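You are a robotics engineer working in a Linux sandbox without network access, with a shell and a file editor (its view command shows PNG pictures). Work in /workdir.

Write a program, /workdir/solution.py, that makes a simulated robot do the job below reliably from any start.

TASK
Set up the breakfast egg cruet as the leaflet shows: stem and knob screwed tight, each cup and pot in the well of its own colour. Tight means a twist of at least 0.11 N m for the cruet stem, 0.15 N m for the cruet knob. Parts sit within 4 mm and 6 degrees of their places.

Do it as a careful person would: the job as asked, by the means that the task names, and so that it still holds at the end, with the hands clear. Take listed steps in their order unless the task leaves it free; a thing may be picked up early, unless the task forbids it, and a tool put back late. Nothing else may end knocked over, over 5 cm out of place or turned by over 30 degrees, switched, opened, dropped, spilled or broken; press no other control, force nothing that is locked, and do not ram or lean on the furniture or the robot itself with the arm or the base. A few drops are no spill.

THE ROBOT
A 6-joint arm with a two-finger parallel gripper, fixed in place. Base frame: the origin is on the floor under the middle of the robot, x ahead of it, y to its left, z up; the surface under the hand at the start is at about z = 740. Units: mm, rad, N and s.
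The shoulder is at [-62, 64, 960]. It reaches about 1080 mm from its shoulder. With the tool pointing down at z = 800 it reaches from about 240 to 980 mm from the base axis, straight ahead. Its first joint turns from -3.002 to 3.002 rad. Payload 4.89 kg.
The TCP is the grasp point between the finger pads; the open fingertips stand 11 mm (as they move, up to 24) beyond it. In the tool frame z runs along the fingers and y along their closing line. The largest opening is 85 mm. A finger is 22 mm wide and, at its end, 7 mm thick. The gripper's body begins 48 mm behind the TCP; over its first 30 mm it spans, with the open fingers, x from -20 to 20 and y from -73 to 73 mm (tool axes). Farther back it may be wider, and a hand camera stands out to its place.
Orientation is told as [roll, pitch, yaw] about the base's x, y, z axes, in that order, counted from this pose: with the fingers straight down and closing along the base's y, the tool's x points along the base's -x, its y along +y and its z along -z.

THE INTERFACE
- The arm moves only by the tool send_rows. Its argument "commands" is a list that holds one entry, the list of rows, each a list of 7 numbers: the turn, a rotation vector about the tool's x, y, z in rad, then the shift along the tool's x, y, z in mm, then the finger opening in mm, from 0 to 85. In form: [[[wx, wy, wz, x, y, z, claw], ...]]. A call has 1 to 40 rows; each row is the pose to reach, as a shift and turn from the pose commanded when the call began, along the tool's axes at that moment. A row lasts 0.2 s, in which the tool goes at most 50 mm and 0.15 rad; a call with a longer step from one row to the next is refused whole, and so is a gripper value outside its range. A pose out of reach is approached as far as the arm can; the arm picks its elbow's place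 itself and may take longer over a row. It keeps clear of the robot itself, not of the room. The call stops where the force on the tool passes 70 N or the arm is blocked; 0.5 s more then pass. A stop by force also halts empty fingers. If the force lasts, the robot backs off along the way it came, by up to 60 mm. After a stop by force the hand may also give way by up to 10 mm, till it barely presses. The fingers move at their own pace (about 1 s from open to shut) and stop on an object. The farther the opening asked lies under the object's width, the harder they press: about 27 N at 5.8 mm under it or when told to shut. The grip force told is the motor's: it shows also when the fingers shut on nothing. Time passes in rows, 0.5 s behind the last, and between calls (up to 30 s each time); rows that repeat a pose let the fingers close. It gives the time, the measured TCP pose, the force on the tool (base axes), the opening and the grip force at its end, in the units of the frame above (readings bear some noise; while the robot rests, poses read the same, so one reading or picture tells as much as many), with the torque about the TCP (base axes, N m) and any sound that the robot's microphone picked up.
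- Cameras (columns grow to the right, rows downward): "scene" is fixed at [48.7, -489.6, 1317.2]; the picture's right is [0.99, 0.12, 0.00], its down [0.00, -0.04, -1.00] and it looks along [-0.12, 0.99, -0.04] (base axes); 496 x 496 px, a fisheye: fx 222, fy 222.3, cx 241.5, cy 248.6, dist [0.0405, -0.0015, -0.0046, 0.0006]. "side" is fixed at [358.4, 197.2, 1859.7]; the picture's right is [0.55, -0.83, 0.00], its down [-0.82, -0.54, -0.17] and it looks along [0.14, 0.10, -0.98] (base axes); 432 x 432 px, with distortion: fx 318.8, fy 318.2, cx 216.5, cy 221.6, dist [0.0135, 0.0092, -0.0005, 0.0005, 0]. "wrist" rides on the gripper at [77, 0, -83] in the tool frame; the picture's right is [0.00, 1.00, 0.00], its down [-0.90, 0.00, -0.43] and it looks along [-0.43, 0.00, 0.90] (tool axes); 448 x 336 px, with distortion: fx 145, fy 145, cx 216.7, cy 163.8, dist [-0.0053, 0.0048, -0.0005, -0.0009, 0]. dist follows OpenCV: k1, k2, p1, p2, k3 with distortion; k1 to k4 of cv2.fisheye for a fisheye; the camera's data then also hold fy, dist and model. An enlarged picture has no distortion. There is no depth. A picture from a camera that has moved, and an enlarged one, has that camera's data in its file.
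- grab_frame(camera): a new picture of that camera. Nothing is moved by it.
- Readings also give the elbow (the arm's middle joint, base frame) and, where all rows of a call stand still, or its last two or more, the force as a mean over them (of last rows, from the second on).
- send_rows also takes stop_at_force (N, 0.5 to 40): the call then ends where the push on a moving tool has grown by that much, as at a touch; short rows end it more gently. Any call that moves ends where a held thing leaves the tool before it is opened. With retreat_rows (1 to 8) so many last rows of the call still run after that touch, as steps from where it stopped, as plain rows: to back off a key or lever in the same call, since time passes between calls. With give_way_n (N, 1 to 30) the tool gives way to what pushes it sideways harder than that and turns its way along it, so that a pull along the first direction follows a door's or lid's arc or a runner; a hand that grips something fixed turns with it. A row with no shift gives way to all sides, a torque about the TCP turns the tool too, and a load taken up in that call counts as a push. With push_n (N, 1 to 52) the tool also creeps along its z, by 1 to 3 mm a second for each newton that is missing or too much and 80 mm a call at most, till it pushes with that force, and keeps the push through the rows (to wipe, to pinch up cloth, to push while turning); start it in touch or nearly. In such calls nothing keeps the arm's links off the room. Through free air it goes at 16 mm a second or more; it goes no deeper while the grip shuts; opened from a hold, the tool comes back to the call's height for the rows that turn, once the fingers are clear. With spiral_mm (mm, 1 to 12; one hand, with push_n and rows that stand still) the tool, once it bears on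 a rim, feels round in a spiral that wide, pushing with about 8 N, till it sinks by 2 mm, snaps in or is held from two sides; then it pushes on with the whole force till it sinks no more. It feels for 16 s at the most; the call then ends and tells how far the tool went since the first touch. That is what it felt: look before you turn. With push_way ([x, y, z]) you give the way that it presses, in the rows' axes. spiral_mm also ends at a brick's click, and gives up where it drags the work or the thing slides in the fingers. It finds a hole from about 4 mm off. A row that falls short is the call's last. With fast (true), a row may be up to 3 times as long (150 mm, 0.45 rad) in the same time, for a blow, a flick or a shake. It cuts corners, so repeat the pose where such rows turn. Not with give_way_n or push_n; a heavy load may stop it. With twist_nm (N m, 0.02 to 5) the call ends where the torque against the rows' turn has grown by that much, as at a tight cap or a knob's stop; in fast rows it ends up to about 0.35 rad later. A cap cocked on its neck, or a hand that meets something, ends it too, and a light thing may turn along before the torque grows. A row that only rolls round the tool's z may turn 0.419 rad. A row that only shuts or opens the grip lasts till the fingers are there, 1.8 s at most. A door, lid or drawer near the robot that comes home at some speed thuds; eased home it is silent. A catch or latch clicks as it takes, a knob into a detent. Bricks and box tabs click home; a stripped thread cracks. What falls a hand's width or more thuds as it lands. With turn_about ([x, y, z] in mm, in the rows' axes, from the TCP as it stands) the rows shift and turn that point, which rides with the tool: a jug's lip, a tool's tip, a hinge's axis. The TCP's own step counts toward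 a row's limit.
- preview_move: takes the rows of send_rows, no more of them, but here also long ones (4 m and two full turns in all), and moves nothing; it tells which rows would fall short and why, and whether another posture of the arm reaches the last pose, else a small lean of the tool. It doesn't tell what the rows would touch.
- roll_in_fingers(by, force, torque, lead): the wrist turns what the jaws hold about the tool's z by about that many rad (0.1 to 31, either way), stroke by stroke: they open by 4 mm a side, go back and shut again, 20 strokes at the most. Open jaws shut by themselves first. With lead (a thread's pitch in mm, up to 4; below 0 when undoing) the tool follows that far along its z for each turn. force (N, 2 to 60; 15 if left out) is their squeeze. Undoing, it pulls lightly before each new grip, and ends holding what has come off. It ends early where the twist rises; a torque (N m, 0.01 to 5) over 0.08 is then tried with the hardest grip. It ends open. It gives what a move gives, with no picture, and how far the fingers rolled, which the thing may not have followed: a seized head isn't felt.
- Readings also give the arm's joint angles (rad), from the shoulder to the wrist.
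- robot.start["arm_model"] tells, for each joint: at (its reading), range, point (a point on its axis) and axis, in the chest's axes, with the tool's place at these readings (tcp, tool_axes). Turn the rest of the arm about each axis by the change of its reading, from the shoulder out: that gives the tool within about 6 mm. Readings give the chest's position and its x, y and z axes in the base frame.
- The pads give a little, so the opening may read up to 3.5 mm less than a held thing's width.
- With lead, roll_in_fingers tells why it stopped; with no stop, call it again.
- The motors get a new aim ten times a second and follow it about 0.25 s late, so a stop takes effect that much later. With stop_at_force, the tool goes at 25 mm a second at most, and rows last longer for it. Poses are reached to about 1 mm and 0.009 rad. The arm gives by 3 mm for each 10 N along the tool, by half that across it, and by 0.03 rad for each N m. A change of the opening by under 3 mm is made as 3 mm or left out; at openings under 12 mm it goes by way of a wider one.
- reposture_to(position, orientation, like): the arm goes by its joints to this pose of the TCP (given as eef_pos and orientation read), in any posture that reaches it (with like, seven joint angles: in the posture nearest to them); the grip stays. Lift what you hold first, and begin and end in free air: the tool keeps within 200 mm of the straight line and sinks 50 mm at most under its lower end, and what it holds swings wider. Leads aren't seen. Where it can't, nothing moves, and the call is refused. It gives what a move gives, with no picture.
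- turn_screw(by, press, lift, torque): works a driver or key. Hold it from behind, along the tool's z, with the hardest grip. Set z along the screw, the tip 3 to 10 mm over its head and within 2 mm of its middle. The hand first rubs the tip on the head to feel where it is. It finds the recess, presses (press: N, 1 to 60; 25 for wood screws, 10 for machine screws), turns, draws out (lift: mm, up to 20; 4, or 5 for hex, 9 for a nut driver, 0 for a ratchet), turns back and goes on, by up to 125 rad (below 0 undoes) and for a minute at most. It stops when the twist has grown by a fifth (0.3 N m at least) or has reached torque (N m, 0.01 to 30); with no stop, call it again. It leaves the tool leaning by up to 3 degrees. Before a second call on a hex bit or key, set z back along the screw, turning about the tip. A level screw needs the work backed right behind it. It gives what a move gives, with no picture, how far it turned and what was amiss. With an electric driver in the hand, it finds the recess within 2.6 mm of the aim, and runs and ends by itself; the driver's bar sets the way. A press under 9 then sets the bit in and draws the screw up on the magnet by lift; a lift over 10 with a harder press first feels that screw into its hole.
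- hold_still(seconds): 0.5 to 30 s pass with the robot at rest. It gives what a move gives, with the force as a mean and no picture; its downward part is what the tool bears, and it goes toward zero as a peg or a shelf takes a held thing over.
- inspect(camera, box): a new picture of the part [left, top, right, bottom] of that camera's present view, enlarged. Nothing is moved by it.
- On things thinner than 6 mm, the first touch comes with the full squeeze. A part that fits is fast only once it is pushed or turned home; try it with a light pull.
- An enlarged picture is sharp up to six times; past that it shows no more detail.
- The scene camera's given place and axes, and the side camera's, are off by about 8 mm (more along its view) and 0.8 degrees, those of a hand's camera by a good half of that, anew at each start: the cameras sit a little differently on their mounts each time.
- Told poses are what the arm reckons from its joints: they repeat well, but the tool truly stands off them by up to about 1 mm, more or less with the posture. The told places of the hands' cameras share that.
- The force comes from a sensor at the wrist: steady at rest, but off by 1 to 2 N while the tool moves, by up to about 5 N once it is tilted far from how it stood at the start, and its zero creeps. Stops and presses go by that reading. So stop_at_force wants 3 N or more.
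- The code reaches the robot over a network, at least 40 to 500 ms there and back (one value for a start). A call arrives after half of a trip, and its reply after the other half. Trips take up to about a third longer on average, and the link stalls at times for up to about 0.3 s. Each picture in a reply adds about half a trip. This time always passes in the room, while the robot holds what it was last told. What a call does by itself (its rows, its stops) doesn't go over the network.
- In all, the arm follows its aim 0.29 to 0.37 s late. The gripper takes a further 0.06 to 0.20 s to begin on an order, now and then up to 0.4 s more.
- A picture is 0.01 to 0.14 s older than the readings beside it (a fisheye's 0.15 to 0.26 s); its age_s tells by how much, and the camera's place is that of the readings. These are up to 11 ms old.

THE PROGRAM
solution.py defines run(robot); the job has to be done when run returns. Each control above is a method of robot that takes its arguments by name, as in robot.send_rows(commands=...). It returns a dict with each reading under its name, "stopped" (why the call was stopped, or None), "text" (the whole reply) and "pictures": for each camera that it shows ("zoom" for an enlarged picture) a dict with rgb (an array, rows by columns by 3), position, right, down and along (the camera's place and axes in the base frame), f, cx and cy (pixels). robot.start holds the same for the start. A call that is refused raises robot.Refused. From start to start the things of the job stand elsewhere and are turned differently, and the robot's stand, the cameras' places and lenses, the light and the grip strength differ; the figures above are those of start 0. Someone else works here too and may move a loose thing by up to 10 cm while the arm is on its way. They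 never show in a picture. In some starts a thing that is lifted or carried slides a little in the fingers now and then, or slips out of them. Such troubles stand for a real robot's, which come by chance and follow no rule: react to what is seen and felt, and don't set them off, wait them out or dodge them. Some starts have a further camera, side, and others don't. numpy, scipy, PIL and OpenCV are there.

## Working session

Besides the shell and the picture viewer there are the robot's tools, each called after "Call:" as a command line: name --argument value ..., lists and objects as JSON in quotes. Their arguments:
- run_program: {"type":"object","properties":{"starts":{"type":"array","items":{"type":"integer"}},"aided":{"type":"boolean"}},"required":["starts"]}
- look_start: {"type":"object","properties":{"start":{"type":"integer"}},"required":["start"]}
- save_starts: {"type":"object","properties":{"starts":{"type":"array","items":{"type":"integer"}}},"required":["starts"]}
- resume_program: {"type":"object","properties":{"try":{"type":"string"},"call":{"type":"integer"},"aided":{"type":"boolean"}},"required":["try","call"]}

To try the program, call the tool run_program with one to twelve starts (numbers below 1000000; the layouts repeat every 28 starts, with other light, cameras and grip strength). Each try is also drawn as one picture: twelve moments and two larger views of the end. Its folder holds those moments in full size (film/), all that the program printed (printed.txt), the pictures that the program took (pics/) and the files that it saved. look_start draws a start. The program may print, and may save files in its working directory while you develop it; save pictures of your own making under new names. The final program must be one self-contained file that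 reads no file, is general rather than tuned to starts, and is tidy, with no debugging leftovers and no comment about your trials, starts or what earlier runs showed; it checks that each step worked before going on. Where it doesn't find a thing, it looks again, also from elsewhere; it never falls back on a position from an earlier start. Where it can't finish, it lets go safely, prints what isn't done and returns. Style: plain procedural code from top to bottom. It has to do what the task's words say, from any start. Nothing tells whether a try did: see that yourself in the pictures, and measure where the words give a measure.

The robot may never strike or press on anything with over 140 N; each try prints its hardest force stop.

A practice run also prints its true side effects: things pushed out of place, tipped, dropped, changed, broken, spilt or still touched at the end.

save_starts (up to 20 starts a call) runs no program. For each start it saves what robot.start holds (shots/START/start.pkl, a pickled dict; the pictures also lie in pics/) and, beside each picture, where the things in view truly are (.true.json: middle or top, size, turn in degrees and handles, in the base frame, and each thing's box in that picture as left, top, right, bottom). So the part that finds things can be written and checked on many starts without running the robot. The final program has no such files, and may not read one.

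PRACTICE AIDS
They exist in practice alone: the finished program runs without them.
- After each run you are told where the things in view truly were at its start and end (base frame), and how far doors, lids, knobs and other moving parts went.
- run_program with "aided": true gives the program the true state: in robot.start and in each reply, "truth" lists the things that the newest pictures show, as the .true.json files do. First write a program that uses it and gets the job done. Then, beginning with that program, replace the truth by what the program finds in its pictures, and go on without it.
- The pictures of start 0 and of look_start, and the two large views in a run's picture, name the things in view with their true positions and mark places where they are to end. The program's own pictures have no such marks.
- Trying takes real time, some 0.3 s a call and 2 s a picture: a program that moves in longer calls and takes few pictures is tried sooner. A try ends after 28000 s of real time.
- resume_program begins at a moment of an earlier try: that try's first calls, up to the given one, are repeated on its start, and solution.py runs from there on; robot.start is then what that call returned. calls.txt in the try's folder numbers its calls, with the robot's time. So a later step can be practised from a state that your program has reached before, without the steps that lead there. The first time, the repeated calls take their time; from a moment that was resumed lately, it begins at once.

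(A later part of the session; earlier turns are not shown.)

```bash
cd /workdir && cat src/c_arm.py src/d_scene.py
```

```text
# ---------------------------------------------------------------- the arm's shape and reach
# A pose is (x, y, z, yaw, lean): the closing line stays level, the fingers lean towards heading(yaw).
# The yaw is not wrapped, so that it tells how far the wrist is wound.

def tool_axes(poses):
    ahead, sin, cos = heading(poses[..., 3]), np.sin(poses[..., 4:]), np.cos(poses[..., 4:])
    return np.stack([-cos * ahead - sin * UP, np.cross(UP, ahead), sin * ahead - cos * UP], -1)


def shifted(poses, shift):
    return np.concatenate([poses[..., :3] + shift, poses[..., 3:]], -1)


def backed(poses, distance):
    """The poses drawn back, halfway between upward and along the fingers."""
    return shifted(poses, distance * unit(UP - tool_axes(poses)[..., 2]))


def fingertip(gap):
    """How far the fingertips stand beyond the TCP."""
    return np.interp(gap, [0, 32, 43, 50, 65, 85], [24.5, 23.8, 22.7, 21.5, 18, 11])


def posture(poses):
    """Whether the arm can take the poses, how far its wrist is wound, and points along its links."""
    axes = tool_axes(poses)
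    hand = poses[..., :3] - 242 * axes[..., 2]
    swing = bearing(hand - SHOULDER) - np.arcsin(np.minimum(1, 134 / span(hand, SHOULDER)))
    left = heading(swing + np.pi / 2)
    link = unit(np.cross(axes[..., 2], left))
    wrist = hand - 100 * link - 127 * left
    ahead, above = ((wrist - SHOULDER) * heading(swing)).sum(-1), wrist[..., 2] - SHOULDER[2]
    stretch = np.hypot(ahead, above)
    nod = np.arctan2(ahead, above) - np.arccos(np.clip((425 ** 2 + stretch ** 2 - 392 ** 2) / (850 * stretch), -1, 1))
    elbow = SHOULDER + 425 * (np.sin(nod)[..., None] * heading(swing) + np.cos(nod)[..., None] * UP) + 7 * left
    rough = swing - poses[..., 3]
    wound = rough + wrap(np.arctan2((link * axes[..., 1]).sum(-1), -(link * axes[..., 0]).sum(-1)) - rough)
    possible = (stretch < 806) & (np.abs(wound) < 3.0) & (nod > 0.17 * np.abs(swing) - 0.36) & (span(poses[..., :3], SHOULDER) > 290)
    links = [hand, hand - 100 * link, wrist, 0.75 * wrist + 0.25 * elbow, (wrist + elbow) / 2]
    return Record(possible=possible, wound=wound, links=np.stack(links, -2))


def within_reach(pose, inward=0.0):
    """The nearest possible pose on the line to the shoulder, after a step inward."""
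    steps = np.array(sorted(np.arange(-400, 301, 10), key=abs))[:, None] - inward
    poses = shifted(np.tile(pose, (len(steps), 1)), steps * heading(bearing(pose[:3] - SHOULDER)))
    return poses[posture(poses).possible.argmax()]


def hand_balls(gap):
    """The gripper as balls (x, y, z, radius) in the tool's frame."""
    tip, half = fingertip(gap), gap / 2
    balls = [(0, 0, -78, 31), (0, 0, -110, 40), (0, 0, -150, 40), (0, 0, -195, 40), (-36, 0, -90, 25),
             (84, 0, -96, 22), (55, 0, -110, 12)]
    for x, y in product((-1, 1), (-1, 1)):
        balls += [(7 * x, y * (half + 3.75), tip - depth, 4.5) for depth in (4.5, 13, 23, 34)]
        balls += [(0, y * (half + 8), tip - 22 + 10 * x, 7.5), (9 * x, y * (half + 10), tip - 46, 11),
                  (9 * x, y * (half + 22), tip - 46, 11), (9 * x, y * (half / 2 + 40), tip - 68, 11),
                  (9 * x, y * 58, tip - 90, 12)]
    return np.array(balls, float)


def blocks_of(thing):
    """Upright blocks that hold the thing: (x, y, yaw, half length, half width, margin, top)."""
    if thing.kind in PROFILES:
        lying = np.hypot(*thing.axes[:2, 2])
        corners = PROFILES[thing.kind][1:-1] + [(11, 116)] * (thing.kind == "spoon")
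        corners = [(r, h) for k, (r, h) in enumerate(corners) if lying > 0.2 or all(r > above for above, _ in corners[k + 1:])]
        return [(*on(thing, 0, 0, h)[:2], 0, 0, 0, r, on(thing, 0, 0, h)[2] + r * lying) for r, h in corners]
    return [(*on(thing, x, 0, 0)[:2], bearing(thing.axes[:, 0]), *size, thing.place[2] + top)
            for x, *size, top in BLOCKS[thing.kind]]


def distance_beside(points, x, y, yaw, length, width, margin):
    local = np.abs((points[..., :2] - [x, y]) @ np.array([[np.cos(yaw), -np.sin(yaw)], [np.sin(yaw), np.cos(yaw)]]))
    return np.hypot(np.maximum(local[..., 0] - length, 0), np.maximum(local[..., 1] - width, 0)) - margin


def room_at(places, things):
    """For each place: its level distance from the nearest of the things."""
    return np.min([distance_beside(places, *block) for thing in things for *block, _ in blocks_of(thing)], axis=0)


def clearance(job, poses, gap, spare=(), loaded=False):
    """For each pose: the least distance of arm, hand and load from the table and all things but the spared."""
    balls = hand_balls(gap)
    if loaded and job.held:
        rims = np.vstack([circle([0, 0, h], r, 99)[:, :3] for r, h in PROFILES[job.held.kind][1:-1]])
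        balls = np.vstack([balls, np.c_[job.hold.place + rims @ job.hold.axes.T, np.zeros(len(rims))]])
    centres = poses[:, None, :3] + balls[:, :3] @ tool_axes(poses).transpose(0, 2, 1)
    centres = np.concatenate([centres, posture(poses).links], 1)
    radii = np.r_[balls[:, 3], 55, 55, 55, 45, 45]
    room = centres[..., 2] - TABLE
    for thing in others(job, job.held, *spare):
        for *block, top in blocks_of(thing):
            beside, over = distance_beside(centres, *block), centres[..., 2] - top
            room = np.minimum(room, np.where((beside > 0) & (over > 0), np.hypot(beside, over), np.maximum(beside, over)))
    return (room - radii).min(1)


# ---------------------------------------------------------------- moving

def read(job, reply):
    """Takes over a reply's readings; a held part goes with the hand."""
    job.axes = Rotation.from_euler("xyz", reply["orientation"]).as_matrix() @ np.diag([-1.0, 1.0, -1.0])
    rough = reply["joint angles"][0] - reply["joint angles"][-1]
    yaw = rough + wrap(bearing(job.axes[:, 1]) - np.pi / 2 - rough)
    job.pose = np.r_[reply["eef_pos"], yaw, np.arctan2(job.axes[:, 2] @ heading(yaw), -job.axes[2, 2])]
    job.gap, job.stopped, job.force = reply["finger_gap"], reply["stopped"], np.array(reply["wrist_force"], float)
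    if job.held:
        job.held.place, job.held.axes = job.pose[:3] + job.axes @ job.hold.place, job.axes @ job.hold.axes


def holding(job):
    """Whether a part is in the fingers; one that has left them counts as lost about where that was."""
    if job.held and job.stopped:
        set_opening(job, 0)
    if job.held and job.gap < 0.8 * GRIPS[job.held.grip][1] - 1.5:
        note("LOST", title(job.held), job.gap, job.pose)
        job.held.lost, job.held = True, None
    return job.held is not None


def follow(job, poses, **options):
    """Sends the hand along the poses with the present opening; False where a call was stopped."""
    for first in range(0, len(poses), 20):
        batch = np.asarray(poses[first:first + 20])
        rows = np.c_[Rotation.from_matrix(job.axes.T @ tool_axes(batch)).as_rotvec(),
                     (batch[:, :3] - job.pose[:3]) @ job.axes, np.full(len(batch), job.opening)]
        read(job, job.robot.send_rows(commands=[rows.tolist()], **options))
        if job.stopped or np.linalg.norm(job.pose[:3] - batch[-1, :3]) > 15:
            return False
    return True


def line(start, end, step=35.0, swing=False):
    """Poses after the start up to the end: straight, or swinging round the shoulder."""
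    def polar(pose):
        return np.r_[span(pose[:3], SHOULDER), bearing(pose[:3] - SHOULDER), pose[2:]]

    count = max(1.15 * np.linalg.norm(end[:3] - start[:3]) / step, 290 * np.linalg.norm(end[3:] - start[3:]) / step)
    shares = np.linspace(0, 1, int(count) + 2)[1:, None]
    if not swing:
        return start + shares * (end - start)
    path = polar(start) + shares * (polar(end) - polar(start))
    return np.c_[(SHOULDER + path[:, :1] * heading(path[:, 1]))[:, :2], path[:, 2:]]


def settle(job, goal):
    """Takes out what is left between the hand and a pose close by."""
    for _ in range(2):
        if np.abs((goal - job.pose) * [1, 1, 1, 70, 70]).max() > 0.3:
            follow(job, [*line(job.pose, goal), goal])


def raised(pose, height):
    """The pose taken straight up towards the height, as far as the arm can."""
    poses = shifted(np.tile(pose, (15, 1)), np.linspace(0, height - pose[2], 15)[:, None] * UP)
    return poses[np.r_[posture(poses[1:]).possible, False].argmin()]


def route(job, goal):
    """A clear path to the goal: straight if it is near, else up, over and down."""
    tightest = clearance(job, np.array([job.pose, goal]), job.opening, loaded=True).min()
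    lowest = TABLE + 85 + (job.pose[2] - job.held.place[2] if job.held else 25)
    ways = [[job.pose, goal]] * bool(np.abs((goal - job.pose) * [1, 1, 0.2, 100, 100]).max() < 30)
    for rise, inward in product((0, 30, 60, 100, 150, 220), (0, 70, 160)):
        height = max(job.pose[2], goal[2], lowest) + rise
        up, down = [[raised(p, height), within_reach(np.r_[p[:2], height, p[3:]], inward)] for p in (job.pose, goal)]
        ways.append([job.pose, *up, *down[::-1], goal])
    best, wanted = (-np.inf, None), HOVER + 5 if job.held else 18
    for way in ways:
        legs = [(a, b, k == 2) for k, (a, b) in enumerate(zip(way, way[1:])) if k == len(way) - 2 or np.abs(b - a).max() > 1e-3]
        paths = [line(a, b, 12.0, swing) for a, b, swing in legs]
        rooms = np.array([clearance(job, path, job.opening, loaded=True).min() for path in paths])
        slack = (rooms - [wanted if swing else min(18, tightest - 1) for _, _, swing in legs]).min()
        possible = all(posture(path).possible.all() for path, (_, _, swing) in zip(paths, legs) if swing)
        if possible and slack > best[0] and rooms.min() > min(4, tightest - 2):
            best = slack, legs
        if best[0] >= 0:
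            break
    if best[1] is None:
        raise Stuck("there is no clear way for the arm")
    return [pose for a, b, swing in best[1] for pose in (*line(a, b, swing=swing), b)] + [goal]


def travel(job, goal):
    """Goes through free air to the goal; gives up early if a held part is lost."""
    for _ in range(4):
        follow(job, route(job, goal))
        bumped = "force" in str(job.stopped)
        if job.held and not holding(job):
            return
        if bumped:
            follow(job, line(job.pose, raised(job.pose, job.pose[2] + 50)))
            raise Stuck("the hand met something on its way")
        if np.abs((goal - job.pose) * [1, 1, 1, 200, 200]).max() < 8:
            return
    raise Stuck("the arm does not get where it should")


def feel(job, goal, step, force=4.0):
    """Creeps straight to the goal; True where it touches something on the way."""
    return not follow(job, line(job.pose, goal, step), stop_at_force=force)


def set_opening(job, opening):
    job.opening = float(opening)
    read(job, job.robot.send_rows(commands=[[[0.0] * 6 + [job.opening]] * 2]))


# ---------------------------------------------------------------- taking pictures

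def lens_of(job, picture):
    """The hand camera of an unenlarged picture, in the tool's frame."""
    view = make_view(job, picture)
    return Record(eye=(view.eye - job.pose[:3]) @ job.axes, axes=job.axes.T @ view.axes, f=view.f, centre=view.centre)


def blank(view, points):
    cv2.fillConvexPoly(view.free, cv2.convexHull(np.clip(project(view, points), -2e4, 2e4).astype(np.int32)), 0)


def make_view(job, picture):
    """A hand camera picture with its camera, and a mask of what the gripper leaves free."""
    left, _, right = np.linalg.svd(np.column_stack([picture["right"], picture["down"], picture["along"]]))
    view = Record(rgb=picture["rgb"], f=float(picture["f"]), centre=np.array([picture["cx"], picture["cy"]], float),
                  told_eye=np.array(picture["position"], float), told_axes=left @ right)
    mount(view, job.correction)
    view.free = np.zeros(view.rgb.shape[:2], np.uint8)
    view.free[3:-3, 3:-3] = 255
    half, tip = job.gap / 2, fingertip(job.gap)
    blocks = [product((-38, 38), (-45, 45), (-47, -70))]
    for side in (-1, 1):
        blocks.append(product((-12, 12), (side * half, side * (half + 15)), (tip + 1, tip - 40)))
        blocks.append(product((-20, 20), (side * half, side * (half + 50)), (tip - 36, -70)))
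    for corners in blocks:
        blank(view, job.pose[:3] + np.array(list(corners), float) @ job.axes.T)
    return view


def look(job, box=(0, 0, 448, 336)):
    return make_view(job, job.robot.inspect(camera="wrist", box=[int(n) for n in box])["pictures"]["zoom"])


def close_up(job, points, margin):
    """An enlarged picture of the points and a margin (mm) round them."""
    view = Record(eye=job.pose[:3] + job.axes @ job.lens.eye, axes=job.axes @ job.lens.axes, f=job.lens.f, centre=job.lens.centre)
    uv = np.clip(project(view, (np.array(points)[:, None] + margin * np.vstack([LEVEL, -LEVEL])).reshape(-1, 3)), 0, [448, 336])
    half = np.array([4, 3]) * np.clip((np.ptp(uv, axis=0) / [8, 6]).max(), 9.5, 56)
    centre = np.clip((uv.min(0) + uv.max(0)) / 2, half, [448, 336] - half)
    return look(job, np.r_[centre - half, centre + half])


# ---------------------------------------------------------------- finding things

def rate(views, kind, places, turns, blur, best_of):
    """For each turn and place: the mean match of the thing's outline in the views that show it best."""
    best = np.zeros((best_of + 1, len(turns), len(places)), np.float32)
    for view in views:
        edges = edge_map(view, blur)
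        for k, axes in enumerate(turns):
            scores, shares = match(view, edges, kind, places, axes)
            best[0, k] = scores * np.minimum(1, shares / 0.7)
        best.sort(axis=0)
    return best[1:].mean(0)


def busy(views, places, within):
    """The places that have a clear edge nearby in most of the views that show them."""
    votes, count = np.zeros(len(places)), np.zeros(len(places))
    for view in views:
        edges = edge_map(view, 1.0)
        gaps = cv2.distanceTransform((np.hypot(edges[..., 0], edges[..., 1]) < 0.8).astype(np.uint8), cv2.DIST_L2, 3)
        shown = shows(view, places)
        count += shown
        votes += shown & (sample(gaps, project(view, places)) * ((places - view.eye) @ view.axes[:, 2]) < within * view.f)
    return places[votes > 0.7 * count] if (votes > 0.7 * count).any() else places


def yaws(start, stop, step):
    return [turn(angle * UP) for angle in np.arange(start, stop, step)]


def search(views, kind, places, turns, blur=1.0, best_of=1):
    """The thing at the best of these places and turns."""
    scores = rate(views, kind, places, turns, blur, best_of)
    k, i = np.unravel_index(scores.argmax(), scores.shape)
    thing = thing_at(kind, places[i], turns[k])
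    thing.score = scores[k, i]
    return thing


def halved(view):
    return Record(**{**vars(view), "rgb": cv2.pyrDown(view.rgb), "free": cv2.pyrDown(view.free),
                     "f": view.f / 2, "centre": view.centre / 2})


def find_board(views, kind, places, turns, best_of):
    """A large thing that stands on the table: searched roughly, then finely, then fitted."""
    thing = search([halved(view) for view in views], kind, busy(views, places, 40 if kind != "rack" else 20), turns, 1.3, best_of)
    yaw = bearing(thing.axes[:, 0])
    thing = search(views, kind, grid(thing.place, 16, 2), yaws(yaw - 0.08, yaw + 0.09, 0.016), 1.2, best_of)
    return refine(views, thing, [4, 4, 0, 0, 0, 0.03])


def calibrate(views, base):
    """The hand camera's true mounting, from the painted wells as they show in views from many poses."""
    outline = outline_of("wells", None, 4.0)
    seen = []
    for view in views:
        wells = search([view], "wells", grid(base.place, 20, 2), [base.axes], 2.0)
        for spread in ([4, 4, 4, 0, 0, 0.02], [2, 2, 4, 0.02, 0.02, 0.02]):
            wells = refine([view], wells, spread)
        points = wells.place + outline[:, :3] @ wells.axes.T
        uv, normals = flatten(view, points, outline[:, 3:] @ wells.axes.T)
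        offsets, weights = nearest_edges(view, uv, normals, 2.0)
        seen.append((view, uv + offsets[:, None] * normals, normals, weights * shows(view, points)))

    def misfit(x):
        points = base.place + [x[6], x[7], 0] + outline[:, :3] @ (turn(x[8] * UP) @ base.axes).T
        misses = [((project(mount(view, x[:6]), points) - edges) * normals).sum(1) * weights
                  for view, edges, normals, weights in seen]
        return np.concatenate(misses + [x[:3] / 8, x[3:6] / 0.016])

    x = np.zeros(9)
    for width in (5.0, 0.5):
        x = least_squares(misfit, x, loss="cauchy", f_scale=width, x_scale=[1, 1, 1, .01, .01, .01, 1, 1, .01]).x
    fitted = thing_at("base", base.place + [x[6], x[7], 0], turn(x[8] * UP) @ base.axes)
    return x[:6], fitted, np.median(np.abs(misfit(x)))


def colour_at(view, points):
    """Brightness against the whole picture, then red and blue against green."""
    red, green, blue = np.log(np.median(sample(view.rgb, project(view, points)), axis=0) + 8.0)
    tint = np.array([red - green, blue - green])
    brightness = (red + green + blue) / 3 - np.log(np.median(view.rgb[::4, ::4]) + 8.0)
    return np.r_[0.4 * brightness, tint / np.hypot(0.8, np.linalg.norm(tint))]


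def colour_of(views, part):
    """The part's colour in the views that show most of its side."""
    radii, heights = np.array(PROFILES[part.kind][1:-1], float).T
    low, high, share = SKINS[part.kind]
    levels = np.linspace(low, high, 6)[:, None, None]
    out = heading(np.linspace(0, 2 * np.pi, 24, endpoint=False))
    skin = (np.interp(levels, heights, radii) * share * out + levels * UP).reshape(-1, 3)
    colours = []
    for view in sorted(views, key=lambda view: abs(unit(view.eye - part.place) @ part.axes[:, 2])):
        facing = np.cos(bearing(skin) - bearing((view.eye - part.place) @ part.axes)) > 0.5
        points = part.place + skin[facing] @ part.axes.T
        if shows(view, points).mean() > 0.6:
            colours.append(colour_at(view, points[shows(view, points)]))
    return np.median(colours[:5], axis=0) if colours else np.full(3, 9.0)


def candidates(views, kind, places, count):
    """The most likely things of a kind that stand at these places, fitted and with their colours."""
    scores, found = rate(views, kind, places, [LEVEL], 1.0, min(3, len(views)))[0], []
    while len(found) < count and len(places) and scores.max() > 0.1:
        thing = refine(views, thing_at(kind, places[scores.argmax()]), [3, 3, 0, 0, 0, 0])
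        thing.score, thing.tint = (thing.score + scores.max()) / 2, colour_of(views, thing)
        found.append(thing)
        scores[span(places, places[scores.argmax()]) < 20] = -1
    return found


def likeness(candidate, part):
    """A candidate's score, less what its colour differs from the part's; steel mirrors its surroundings."""
    slack = 0.4 if part.colour == "steel" else 0.15
    return candidate.score - 0.8 * max(0.0, np.linalg.norm(candidate.tint - COLOURS[part.colour]) - slack)


def identify(job, views, places):
    """Finds the parts that stand at these places, the clearest first."""
    places = busy(views, places[room_at(places, others(job)) > 5], 25)
    offers = []
    for kind in sorted({part.kind for part in job.parts if part.lost}):
        wanted = [part for part in job.parts if part.kind == kind]
        offers += [(likeness(found, part), found, part)
                   for found in candidates(views, kind, places, len(wanted) + 6) for part in wanted]
    for merit, found, part in sorted(offers, key=lambda offer: -offer[0]):
        if merit > 0.35 and part.lost and room_at(found.place, others(job)) > max(PROFILES[part.kind])[0] - 4:
            part.place, part.axes, part.lost = found.place, found.axes, False


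def fit_freely(job, views, part, guess):
    """A guess at the part's pose, fitted in all its freedoms and rated."""
    found = guess
    for reach in (6.0, 3.0):
        found = refine(views, found, [3, 3, 3, 0.1, 0.1, 0.1], others(job, part), reach=reach)
    found.tint = colour_of(views, found)
    shown = np.mean([shows(view, np.array([found.place, middle_of(found)])) for view in views])
    taken = any(np.linalg.norm(middle_of(other) - middle_of(found)) < 18 for other in others(job, part) if other in job.parts)
    found.score = likeness(found, part) * min(1.0, shown + 0.3) * (not taken)
    return found


def guess_poses(views, kind, places, tilt):
    """The likeliest poses of a part that rests at one of the places with this tilt."""
    places = places + foot_height(kind, tilt) * UP
    step = 7 / max(PROFILES[kind][-1][1] * np.sin(tilt), 1.0)
    turns = [spin @ turn([0, tilt, 0]) @ turn(np.pi / 2 * UP) for spin in yaws(0, 2 * np.pi, step)]
    rolls = yaws(0, 2 * np.pi, np.pi / 2) if kind == "spoon" else [LEVEL]
    scores = rate([halved(view) for view in views], kind, places, turns, 1.0, len(views))
    best, guesses = scores.max(0), []
    for _ in range(6):
        i = best.argmax()
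        nearby = np.vstack([grid(places[i] + rise * UP, 4, 2) for rise in (-6, 0, 6)])
        spins = [spin @ turns[scores[:, i].argmax()] @ roll for spin in yaws(-step / 2, step / 2 + 0.01, step / 4) for roll in rolls]
        guesses.append(search(views, kind, nearby, spins, 1.3, len(views)))
        best[span(places, places[i]) < 12] = -1
    return guesses


def mask(views, board):
    """Takes a board, and what lies behind it, out of the views."""
    for view in views:
        rows = outline_of(board.kind, (view.eye - board.place) @ board.axes, 10.0)
        blank(view, board.place + rows[:, :3] @ board.axes.T)


def table_places(centre, radius, step):
    """Places on the table round a centre, as far as the arm can get to them."""
    places = grid(np.r_[centre[:2], TABLE], radius, step)
    return places[np.abs(span(places, SHOULDER) - 730) < 420]


def station(job, azimuth, radius, lean):
    """Two pictures of the table from high above."""
    travel(job, within_reach(np.r_[(radius * heading(azimuth))[:2], 1150, azimuth, lean]))
    return [look(job, box) for box in ((0, 0, 250, 188), (198, 0, 448, 188))]


def overview(job, twist=0.0):
    """Pictures of the whole table; a twist takes them from other places."""
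    stations = ((-0.55, 480, 0.15), (-0.55, 760, 0.2), (-0.2, 760, 0.2), (0.2, 760, 0.2), (0.55, 760, 0.2),
                (0.55, 480, 0.15), (0, 480, 0.25))
    azimuth = bearing(job.base.place) + twist
    return [view for side, radius, lean in stations for view in station(job, azimuth + side, radius - 150 * abs(twist), lean)]


def find_base(job):
    """Finds the base, calibrates the hand camera on it and reads the colours of its wells."""
    start = bearing(job.pose[:3])
    for side in (0, -0.7, 0.7, 0, -1.4, 1.4):
        wide = station(job, np.clip(start + side, -1.5, 1.5), 480, 0.25)
        places = table_places(np.zeros(3), 950, 9)
        base = find_board(wide, "base", places[np.abs(bearing(places) - job.pose[3]) < 1.1], yaws(0, np.pi, 0.08), 1)
        if base.score < 0.5:
            continue
        job.things, views = [base], []
        for twist, height, left in ((0, 1000, 0), (0, 1040, 200), (1.6, 1000, 0), (1.6, 860, 0), (0, 860, 0),
                                    (-1.6, 860, 0), (-1.6, 1000, 0), (0, 1040, -200)):
            yaw = bearing(base.place) + twist
            travel(job, within_reach(np.r_[(base.place + turn(yaw * UP) @ [40, left, 0])[:2], height, yaw, 0]))
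            views.append(look(job, (92 - 0.35 * left, 0, 342 - 0.35 * left, 188)))
        travel(job, within_reach(np.r_[job.pose[:2], 1150, job.pose[3:]]))
        correction, base, misfit = calibrate(views + [view for view in wide if shows(view, base.place)], base)
        base = refine([mount(view, correction) for view in views], base, [3, 3, 0, 0, 0, 0.03])
        note("base", base, misfit, correction)
        if misfit < 0.4 and base.score > 0.7:
            job.correction, job.base, job.things = correction, base, [base]
            for kind, wells in (("cup", CUP_WELLS), ("pot", POT_WELLS)):
                seen = [colour_at(views[0], circle(on(base, *well, WELL_FLOOR), 8, 3)[:, :3]) for well in wells]
                orders = permutations(colour for other, colour in PARTS if other == kind)
                order = min(orders, key=lambda order: np.square(np.subtract(seen, [COLOURS[c] for c in order])).sum())
                job.wells.update(zip(order, wells))
            return
    raise Stuck("the cruet base was not found")


def find_furniture(job, views):
    """Adds the leaflet, the spoon rack and the egg tray to the known things; False if one of them is unclear."""
    job.things, azimuth, places = [job.base], bearing(job.base.place), table_places(job.base.place, 620, 10)
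    for kind, turns in (("leaflet", yaws(azimuth - 0.8, azimuth + 0.8, 0.05)), ("rack", yaws(0, np.pi, 0.1)),
                        ("tray", yaws(0, np.pi / 2, 0.13))):
        board = find_board(views, kind, places[room_at(places, job.things) > 20], turns, 3)
        note("board", board)
        if board.score < 0.4:
            return False
        job.things.append(board)
        if kind != "tray":
            mask(views, board)
    job.leaflet, job.rack = job.things[1:3]
    if job.rack.axes[:, 1] @ (job.rack.place - SHOULDER) < 0:
        job.rack.axes = turn(np.pi * UP) @ job.rack.axes
    return True


def rack_spoon(job, spoon):
    """Takes a spoon to hang in its own hole of the rack."""
    spoon.place, spoon.axes, spoon.stand = on(job.rack, *spoon.home), upright(spoon.axes), job.rack
    spoon.lost, spoon.fallen, spoon.grip = False, False, "spoon"


def survey(job):
    """Finds everything on the table; a part that stays unseen is looked for again when its turn comes."""
    find_base(job)
    views = []
    for twist in (0.0, 0.2, -0.2):
        views += overview(job, twist)
        if find_furniture(job, views):
            break
    else:
        raise Stuck("the leaflet, the spoon rack or the egg tray was not found")
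    job.things += job.parts
    for part in job.parts:
        part.place = job.base.place
    for spoon, hole in zip(job.parts[-4:], RACK_HOLES):
        spoon.home, spoon.axes = (*hole, 14), job.rack.axes
        rack_spoon(job, spoon)
    identify(job, views, table_places(job.base.place, 750, 3))
    job.footprints = np.float32([thing.place[:2] for thing in job.things])
```

```bash
cd /workdir && sed -n 1,330p src/e_task.py
```

```text
# ---------------------------------------------------------------- where parts belong
# A berth names a kind of part, the thing that it rests on (support), its place on that (seat), its tilt there,
# and the two heights of SEATS. Each part carries its own final berth.

def assign_seats(job):
    stem, ring = job.parts[:2]
    cups = [part for part in job.parts if part.kind == "cup"]
    for part in job.parts:
        (part.entry, part.rest), part.tilt = SEATS[part.kind], 0.0
        if part.kind == "stem":
            part.support, part.seat = job.base, (0, 0, DECK)
        elif part.kind == "ring":
            part.support, part.seat = stem, (0, 0, 90)
        elif part.kind == "knob":
            part.support, part.seat = ring, (0, 0, 20)
        elif part.kind in ("cup", "pot"):
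            part.support, part.seat = job.base, (*job.wells[part.colour], WELL_FLOOR)
        elif part.kind == "egg":
            part.support, part.seat = cups.pop(), (0, 0, 26.5)
        else:
            part.support, part.seat = ring, None


def assign_holes(job):
    """Shares out the ring's holes so that the hand can bring each spoon to its own."""
    spoons, seats = job.parts[-4:], [(*hole, -62) for hole in RING_HOLES]
    merit = np.zeros((4, 4))
    for (i, spoon), (k, seat) in product(enumerate(spoons), enumerate(seats)):
        spoon.seat = seat
        merit[i, k] = max(-99, rate_grips(job, spoon)[1].max())
    for spoon, k in zip(spoons, max(permutations(range(4)), key=lambda order: merit[range(4), order].sum())):
        spoon.seat = seats[k]


def site_of(job, berth):
    """A part as it stands in the berth: square with the base, a spoon with its hollow side outward."""
    place, axes = on(berth.support, *berth.seat), job.base.axes
    if berth.kind == "spoon":
        quarters = np.round(bearing((place - berth.support.place) @ axes) / (np.pi / 2))
        axes = turn((quarters + 1) * np.pi / 2 * UP) @ axes
    return thing_at(berth.kind, place, axes)


def spare_berth(job):
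    """Where the held part can wait: in its hole of the rack or on an empty spot, lying if the hand cannot right it."""
    part, lean = job.held, upright_lean(job)
    tilt = np.sign(lean) * FALLEN[part.kind] * (abs(lean) > LEANS.max() + 0.03)
    if part.kind == "spoon" and not tilt:
        entry, rest = SEATS[part.grip]
        return Record(kind="spoon", support=job.rack, seat=part.home, tilt=0.0, entry=entry, rest=rest)
    hull = cv2.convexHull(job.footprints)
    places = table_places(job.base.place, 400, 15)
    places = places[[cv2.pointPolygonTest(hull, tuple(place[:2]), False) > 0 for place in places]]
    merit = np.minimum(room_at(places, others(job, part)), 120) - 0.02 * span(places, job.pose[:3])
    spot = thing_at("table", places[np.argmax(merit - np.maximum(np.abs(span(places, SHOULDER) - 620) - 170, 0))])
    return Record(kind=part.kind, support=spot, seat=(0, 0, foot_height(part.kind, tilt)), tilt=tilt, entry=8, rest=0)


def title(part):
    return f"{part.colour} {part.kind}" if part.kind in ("cup", "pot") else part.kind


# ---------------------------------------------------------------- planning grips

def round_yaws(site, first, step):
    """Yaws all round from the first, wound so that the wrist can take them at the site."""
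    middle = bearing(site.place - SHOULDER) - np.arcsin(min(1.0, 134 / span(site.place, SHOULDER)))
    return middle + wrap(first + np.arange(0, YAWS, step) * 2 * np.pi / YAWS - middle)


def grips_at(site, grip):
    """The poses, by lean and yaw, that hold a part at the site; for a tilted one the first yaw is that of its tilt."""
    height, width = GRIPS[grip]
    yaw, lean = np.meshgrid(round_yaws(site, bearing(site.axes[:, 2 if tilt_of(site) > UPRIGHT else 1]), 1), LEANS)
    poses = np.dstack([np.zeros(yaw.shape + (3,)), yaw, lean])
    pad = np.dstack([np.clip(20 * lean, -7, 7) * site.axes[2, 2], 0 * lean, 0 * lean + fingertip(width) - 5])
    return shifted(poses, on(site, 0, 0, height) - (tool_axes(poses) @ pad[..., None])[..., 0])


def merits(job, poses, opening, spare, lift):
    """How good the poses are to come to and to rise from: mostly the room (mm) round the hand."""
    flat = poses.reshape(-1, 5)
    stops = [flat, backed(flat, 35), backed(flat, 75), shifted(flat, lift * UP)]
    possible = np.all([posture(stop).possible for stop in stops], axis=0)
    room = np.min([clearance(job, stop[possible], opening, spare) for stop in stops], axis=0)
    merit = np.full(len(flat), -np.inf)
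    merit[possible] = np.minimum(room, 9) + 5 * np.minimum(room - 2, 0)
    merit -= np.maximum(7 * flat[:, 4], -12 * flat[:, 4]) + 0.2 * np.abs(posture(flat).wound)
    return merit.reshape(poses.shape[:-1])


def lift_of(part):
    """How far a part has to rise to be clear of what it stands on or in."""
    return part.entry + 15 if part.place[2] > TABLE + 6 else 25


def opening_for(part):
    """The opening to come over a part with; a fallen one often lies close beside something."""
    return GRIPS[part.grip][1] + (11.0 if part.fallen else 18.0)


def rate_grips(job, part):
    """The poses to take the part in, and how good each is for taking it and for what is to follow."""
    width, grips = GRIPS[part.grip][1], grips_at(part, part.grip)
    rise = np.zeros(grips.shape[:2])
    if part.fallen or part.kind == "egg":
        rise = np.clip(2.8 - clearance(job, grips.reshape(-1, 5), width, [part]), 0, 8).reshape(rise.shape)
    grips = shifted(grips, rise[..., None] * UP)
    merit = merits(job, grips, opening_for(part), [part], lift_of(part)) - 0.5 * rise
    for failed in part.failed:
        merit -= 5 * (np.abs(wrap(grips[..., 3] - failed[3], np.pi)) < 0.4) * (span(grips, failed) < 40)
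    if part.fallen:
        ways = heading(np.arange(YAWS) * 2 * np.pi / YAWS)
        righted = np.abs(LEANS[:, None] + tilt_of(part) * ways[:, 0])
        merit += 12 * (righted <= LEANS.max()) + 4 * (np.pi / 2 - righted)
        merit[:, np.abs(np.sin(tilt_of(part)) * ways[:, 1]) > 0.12] = -np.inf
        return grips.reshape(-1, 5), merit.ravel()
    if part.kind == "spoon":
        merit[:, np.arange(YAWS) % (YAWS // 2) != YAWS // 4] = -np.inf
        merit[LEANS < 0] -= 6
    merit[np.abs(LEANS) > MOST_LEAN.get(part.kind, 1)] -= 4
    if part.kind not in THREADED:
        step = YAW_STEPS.get(part.kind, 1)
        spare = [part] + [part.support] * (part.kind == "egg")
        later = merits(job, shifted(grips_at(site_of(job, part), part.grip), part.rest * UP), width + 10, spare, part.entry + HOVER)
        merit += np.tile(later.reshape(len(LEANS), -1, step).max(1), YAWS // step)
    return grips.reshape(-1, 5), merit.ravel()


def best_pose(job, poses, merit, stay):
    """The pose of most merit; once the hand is there, small gains are not worth a turn."""
    best = np.argmax(merit - stay * np.minimum(1.5, 20 * np.abs(poses[:, 3:] - job.pose[3:]).sum(1)))
    note("best", merit[best], poses[best])
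    if merit[best] < -25:
        raise Stuck("the hand has no room there")
    return poses[best]


def upright_lean(job):
    """The hand's lean at which the held part stands upright."""
    return np.arctan2(-job.hold.axes[0, 2], -job.hold.axes[2, 2])


def carrying_poses(job, place, yaws, lean):
    """The poses, one for each yaw, that have the held part's foot at the place."""
    poses = np.c_[np.zeros((len(yaws), 3)), yaws, np.full(len(yaws), lean)]
    return shifted(poses, place - tool_axes(poses) @ job.hold.place)


def plan_seating(job, berth, stay):
    """The best pose that has the held part in the berth."""
    part, site, lean = job.held, site_of(job, berth), upright_lean(job) - berth.tilt
    if berth is part and part.kind in YAW_STEPS:
        twist = bearing(tool_axes(np.r_[0, 0, 0, 0, lean]) @ job.hold.axes[:, 0])
        yaws = round_yaws(site, bearing(site.axes[:, 0]) - twist, YAW_STEPS[part.kind])
    else:
        yaws = round_yaws(site, job.pose[3], 1)
    poses = carrying_poses(job, site.place, yaws, lean)
    if berth.tilt:
        poses[:, :2] = site.place[:2]
    spare = [berth.support] * (part.kind == "egg")
    merit = merits(job, shifted(poses, berth.rest * UP), GRIPS[part.grip][1] + 10, spare, berth.entry + HOVER)
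    if berth is part and part.kind in THREADED:
        merit -= 2 * posture(poses).wound
    return best_pose(job, poses, merit, stay)


# ---------------------------------------------------------------- looking closely

def portrait(job, part, margin):
    """An enlarged picture of a part."""
    radii, heights = np.array(PROFILES[part.kind]).T
    return close_up(job, [part.place, on(part, 0, 0, 116 if part.kind == "spoon" else heights.max())], radii.max() + margin)


def stations(job, place, back, height):
    """Takes the hand to three sides of a place in turn: so far back from it, and at least so high."""
    for yaw in bearing(place - SHOULDER) + np.array([1.6, 0, -1.9]):
        poses = np.array([within_reach(np.r_[(place - back * heading(yaw))[:2], height + rise, yaw, 0], inward)
                          for rise, inward in ((0, 0), (30, 0), (60, 30), (110, 70), (200, 150))])
        travel(job, poses[np.minimum(clearance(job, poses, 40, loaded=True), 30).argmax()])
        if not job.held and job.opening < 85:
            set_opening(job, 85)
        yield


def fit_holes(job, view, ring, width):
    """The ring, turned by up to the width and shifted so that its four holes and its rim lie on the edges."""
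    holes = search([view], "holes", ring.place[None], [ring.axes @ spin for spin in yaws(-width, width + 0.01, 0.02)], 1.5)
    return refine([view], holes, [1, 1, 0.3, 0, 0, 0.04], others(job, job.parts[1]), reach=2.0)


def confirm(job, part):
    """Looks at a part before it is taken and takes over its exact place; False if it is not there."""
    if part.stand is job.rack:
        check_board(job, job.rack)
        return True
    view = portrait(job, part, 14)
    found = search([view], part.kind, grid(part.place, 9, 1), [part.axes], 1.5)
    found = refine([view], found, [2, 2, 0.3, 0, 0, 0.03 * part.fallen], others(job, part))
    found.tint = colour_of([view], found)
    note("confirm", title(part), found, found.place - part.place, found.tint, view=view, thing=found)
    if found.score < 0.35:
        part.lost = True
        return False
    part.place, part.axes = found.place, fit_holes(job, view, found, 0.78).axes if part.kind == "ring" else found.axes
    if part.kind in ("cup", "pot") and not part.fallen:
        rivals = [other for other in job.parts if other.kind == part.kind and not other.done and not other.fallen]
        owner = max(rivals, key=lambda other: likeness(found, other) + 0.01 * (other is part))
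        part.place, part.lost, owner.place, owner.lost = owner.place, owner.lost, part.place, part.lost
    return not part.lost


def hand_frame(job):
    """The tool's axes as they would be without its lean."""
    return tool_axes(np.r_[0, 0, 0, job.pose[3], 0])


def take_hold(job, part, seen):
    job.held, part.place, part.axes, part.stand = part, seen.place, seen.axes, None
    job.hold = Record(place=(seen.place - job.pose[:3]) @ job.axes, axes=job.axes.T @ seen.axes)


def check_hold(job):
    """Measures whether the held part has slid down between the pads, and how a spoon hangs."""
    part, frame = job.held, hand_frame(job)
    if part.grip == "spoon" and job.pose[4] < -0.04:
        return  # The camera looks along the spoon, whose bowl then hides its handle.
    view = portrait(job, part, 16)
    spread = np.array([1, 1, 0, 0.015, 0.02, 0] if part.kind == "spoon" else [0, 0.3, 0, 0, 0, 0])
    fits = [refine([view], part, spread, frame=frame, reach=2.5)]
    for slide in range(0, 25, 3):
        lower_down = thing_at(part.kind, part.place - slide * UP, part.axes)
        fits.append(refine([view], lower_down, spread + [0, 0, 1.5, 0, 0, 0], frame=frame, reach=2.5))
        fits[-1].score -= 0.06 + 0.003 * slide
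    found = max(fits, key=lambda fit: fit.score)
    note("hold", title(part), job.gap, *[f"{f.score:.2f} {np.round((f.place - part.place) @ frame, 1)}" for f in (fits[0], max(fits[1:], key=lambda fit: fit.score))], "SLID" * (found is not fits[0]), view=view, thing=found)
    take_hold(job, part, found)


def move_along(job, thing, seen):
    """Takes over a thing's newly seen place, for it and for all that stands on it."""
    spin = seen.axes @ thing.axes.T
    for part in job.parts:
        if part.stand is thing:
            move_along(job, part, thing_at(part.kind, seen.place + spin @ (part.place - thing.place), spin @ part.axes))
    thing.place, thing.axes = seen.place, seen.axes


def check_board(job, board):
    """Measures where the base or the rack is now, and searches for it if it has been moved."""
    view = look(job, (40, 0, 400, 270))
    found = refine([view], board, [1.5, 1.5, 0, 0, 0, 0.01], others(job))
    note("board", found, found.place - board.place, view=view, thing=found)
    if found.score < 0.45:
        views = [close_up(job, [board.place], 280) for _ in stations(job, board.place, -30, 1100)]
        yaw = bearing(board.axes[:, 0])
        found = find_board(views, board.kind, grid(board.place, 160, 8), yaws(yaw - 1.5, yaw + 1.5, 0.08), 3)
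        note("board searched", found, found.place - board.place, view=views[1], thing=found)
        if found.score < 0.35:
            raise Stuck(f"the {board.kind} was not found")
    move_along(job, board, found)


def check_berth(job, berth):
    """Measures where the thing that a berth lies on is now."""
    support = berth.support
    if support.kind == "table":
        return
    if support is job.rack or berth.kind not in ("egg", "spoon"):
        check_board(job, job.rack if support is job.rack else job.base)
        return
    view = portrait(job, support, 6)
    if support.kind == "ring":
        narrow, wide = [fit_holes(job, view, support, width) for width in (0.06, 0.78)]
        found = wide if wide.score > narrow.score + 0.1 else narrow
    else:
        found = refine([view], support, [1.5, 1.5, 0.2, 0, 0, 0], others(job, support))
    note("support", title(support), found, found.place - support.place, view=view, thing=found)
    if found.score < 0.3:
        raise Stuck(f"the {title(support)} is not where it was")
    move_along(job, support, found)


def in_seat(job, part, seen):
    return np.linalg.norm(middle_of(seen) - middle_of(site_of(job, part))) < 4.5 and tilt_of(seen) < UPRIGHT


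def shows_seated(job, part, views):
    """Whether the views show the part in its seat; of a spoon only the head can be seen there."""
    site = site_of(job, part)
    site.kind = "head" if part.kind == "spoon" else part.kind
    found = refine(views, site, [1.5, 1.5, 1.5, 0.03, 0.03, 0], others(job, part))
    note("seated" if len(views) == 1 else "reviewed", title(part), found, found.place - site.place, np.degrees(tilt_of(found)), view=views[-1], thing=found)
    found.kind = part.kind
    return found.score > CLEARLY[part.kind] and in_seat(job, part, found)


def count_seated(job, part):
    site = site_of(job, part)
    part.place, part.axes, part.stand, part.done, part.lost = site.place, site.axes, part.support, True, False


def review(job):
    """Looks at the cruet from three sides; a loose part that no longer shows in its seat counts as lost."""
    views = {part: [] for part in job.parts if part.done or part.fixed}
    for _ in stations(job, job.base.place, 60, 1000):
        check_board(job, job.base)
        for part in views:
            views[part].append(portrait(job, part, 12))
    for part in views:
        part.done = shows_seated(job, part, views[part])
    for part in views:
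        part.lost = not part.done and not part.fixed
    job.handled = False


# ---------------------------------------------------------------- finding a lost part

def likely_poses(job, views, part, centre, radius):
    """Poses of a part round a place on the table: standing, fallen or askew in its seat; the likeliest first."""
    places = grid(centre, radius, 4)
    among = places[room_at(places, others(job, part)) < 10]
    places = np.vstack([places, among + DECK * UP] + [among + 2 * DECK * UP] * (part.kind == "egg"))
    guesses = [guess for tilt in (0, FALLEN[part.kind]) for guess in guess_poses(views, part.kind, places, tilt)]
    site = site_of(job, part)
    if span(site.place, centre) < radius:
        askew = [(turn(0.3 * way), 2) for way in heading(np.arange(6) * np.pi / 3)]
```

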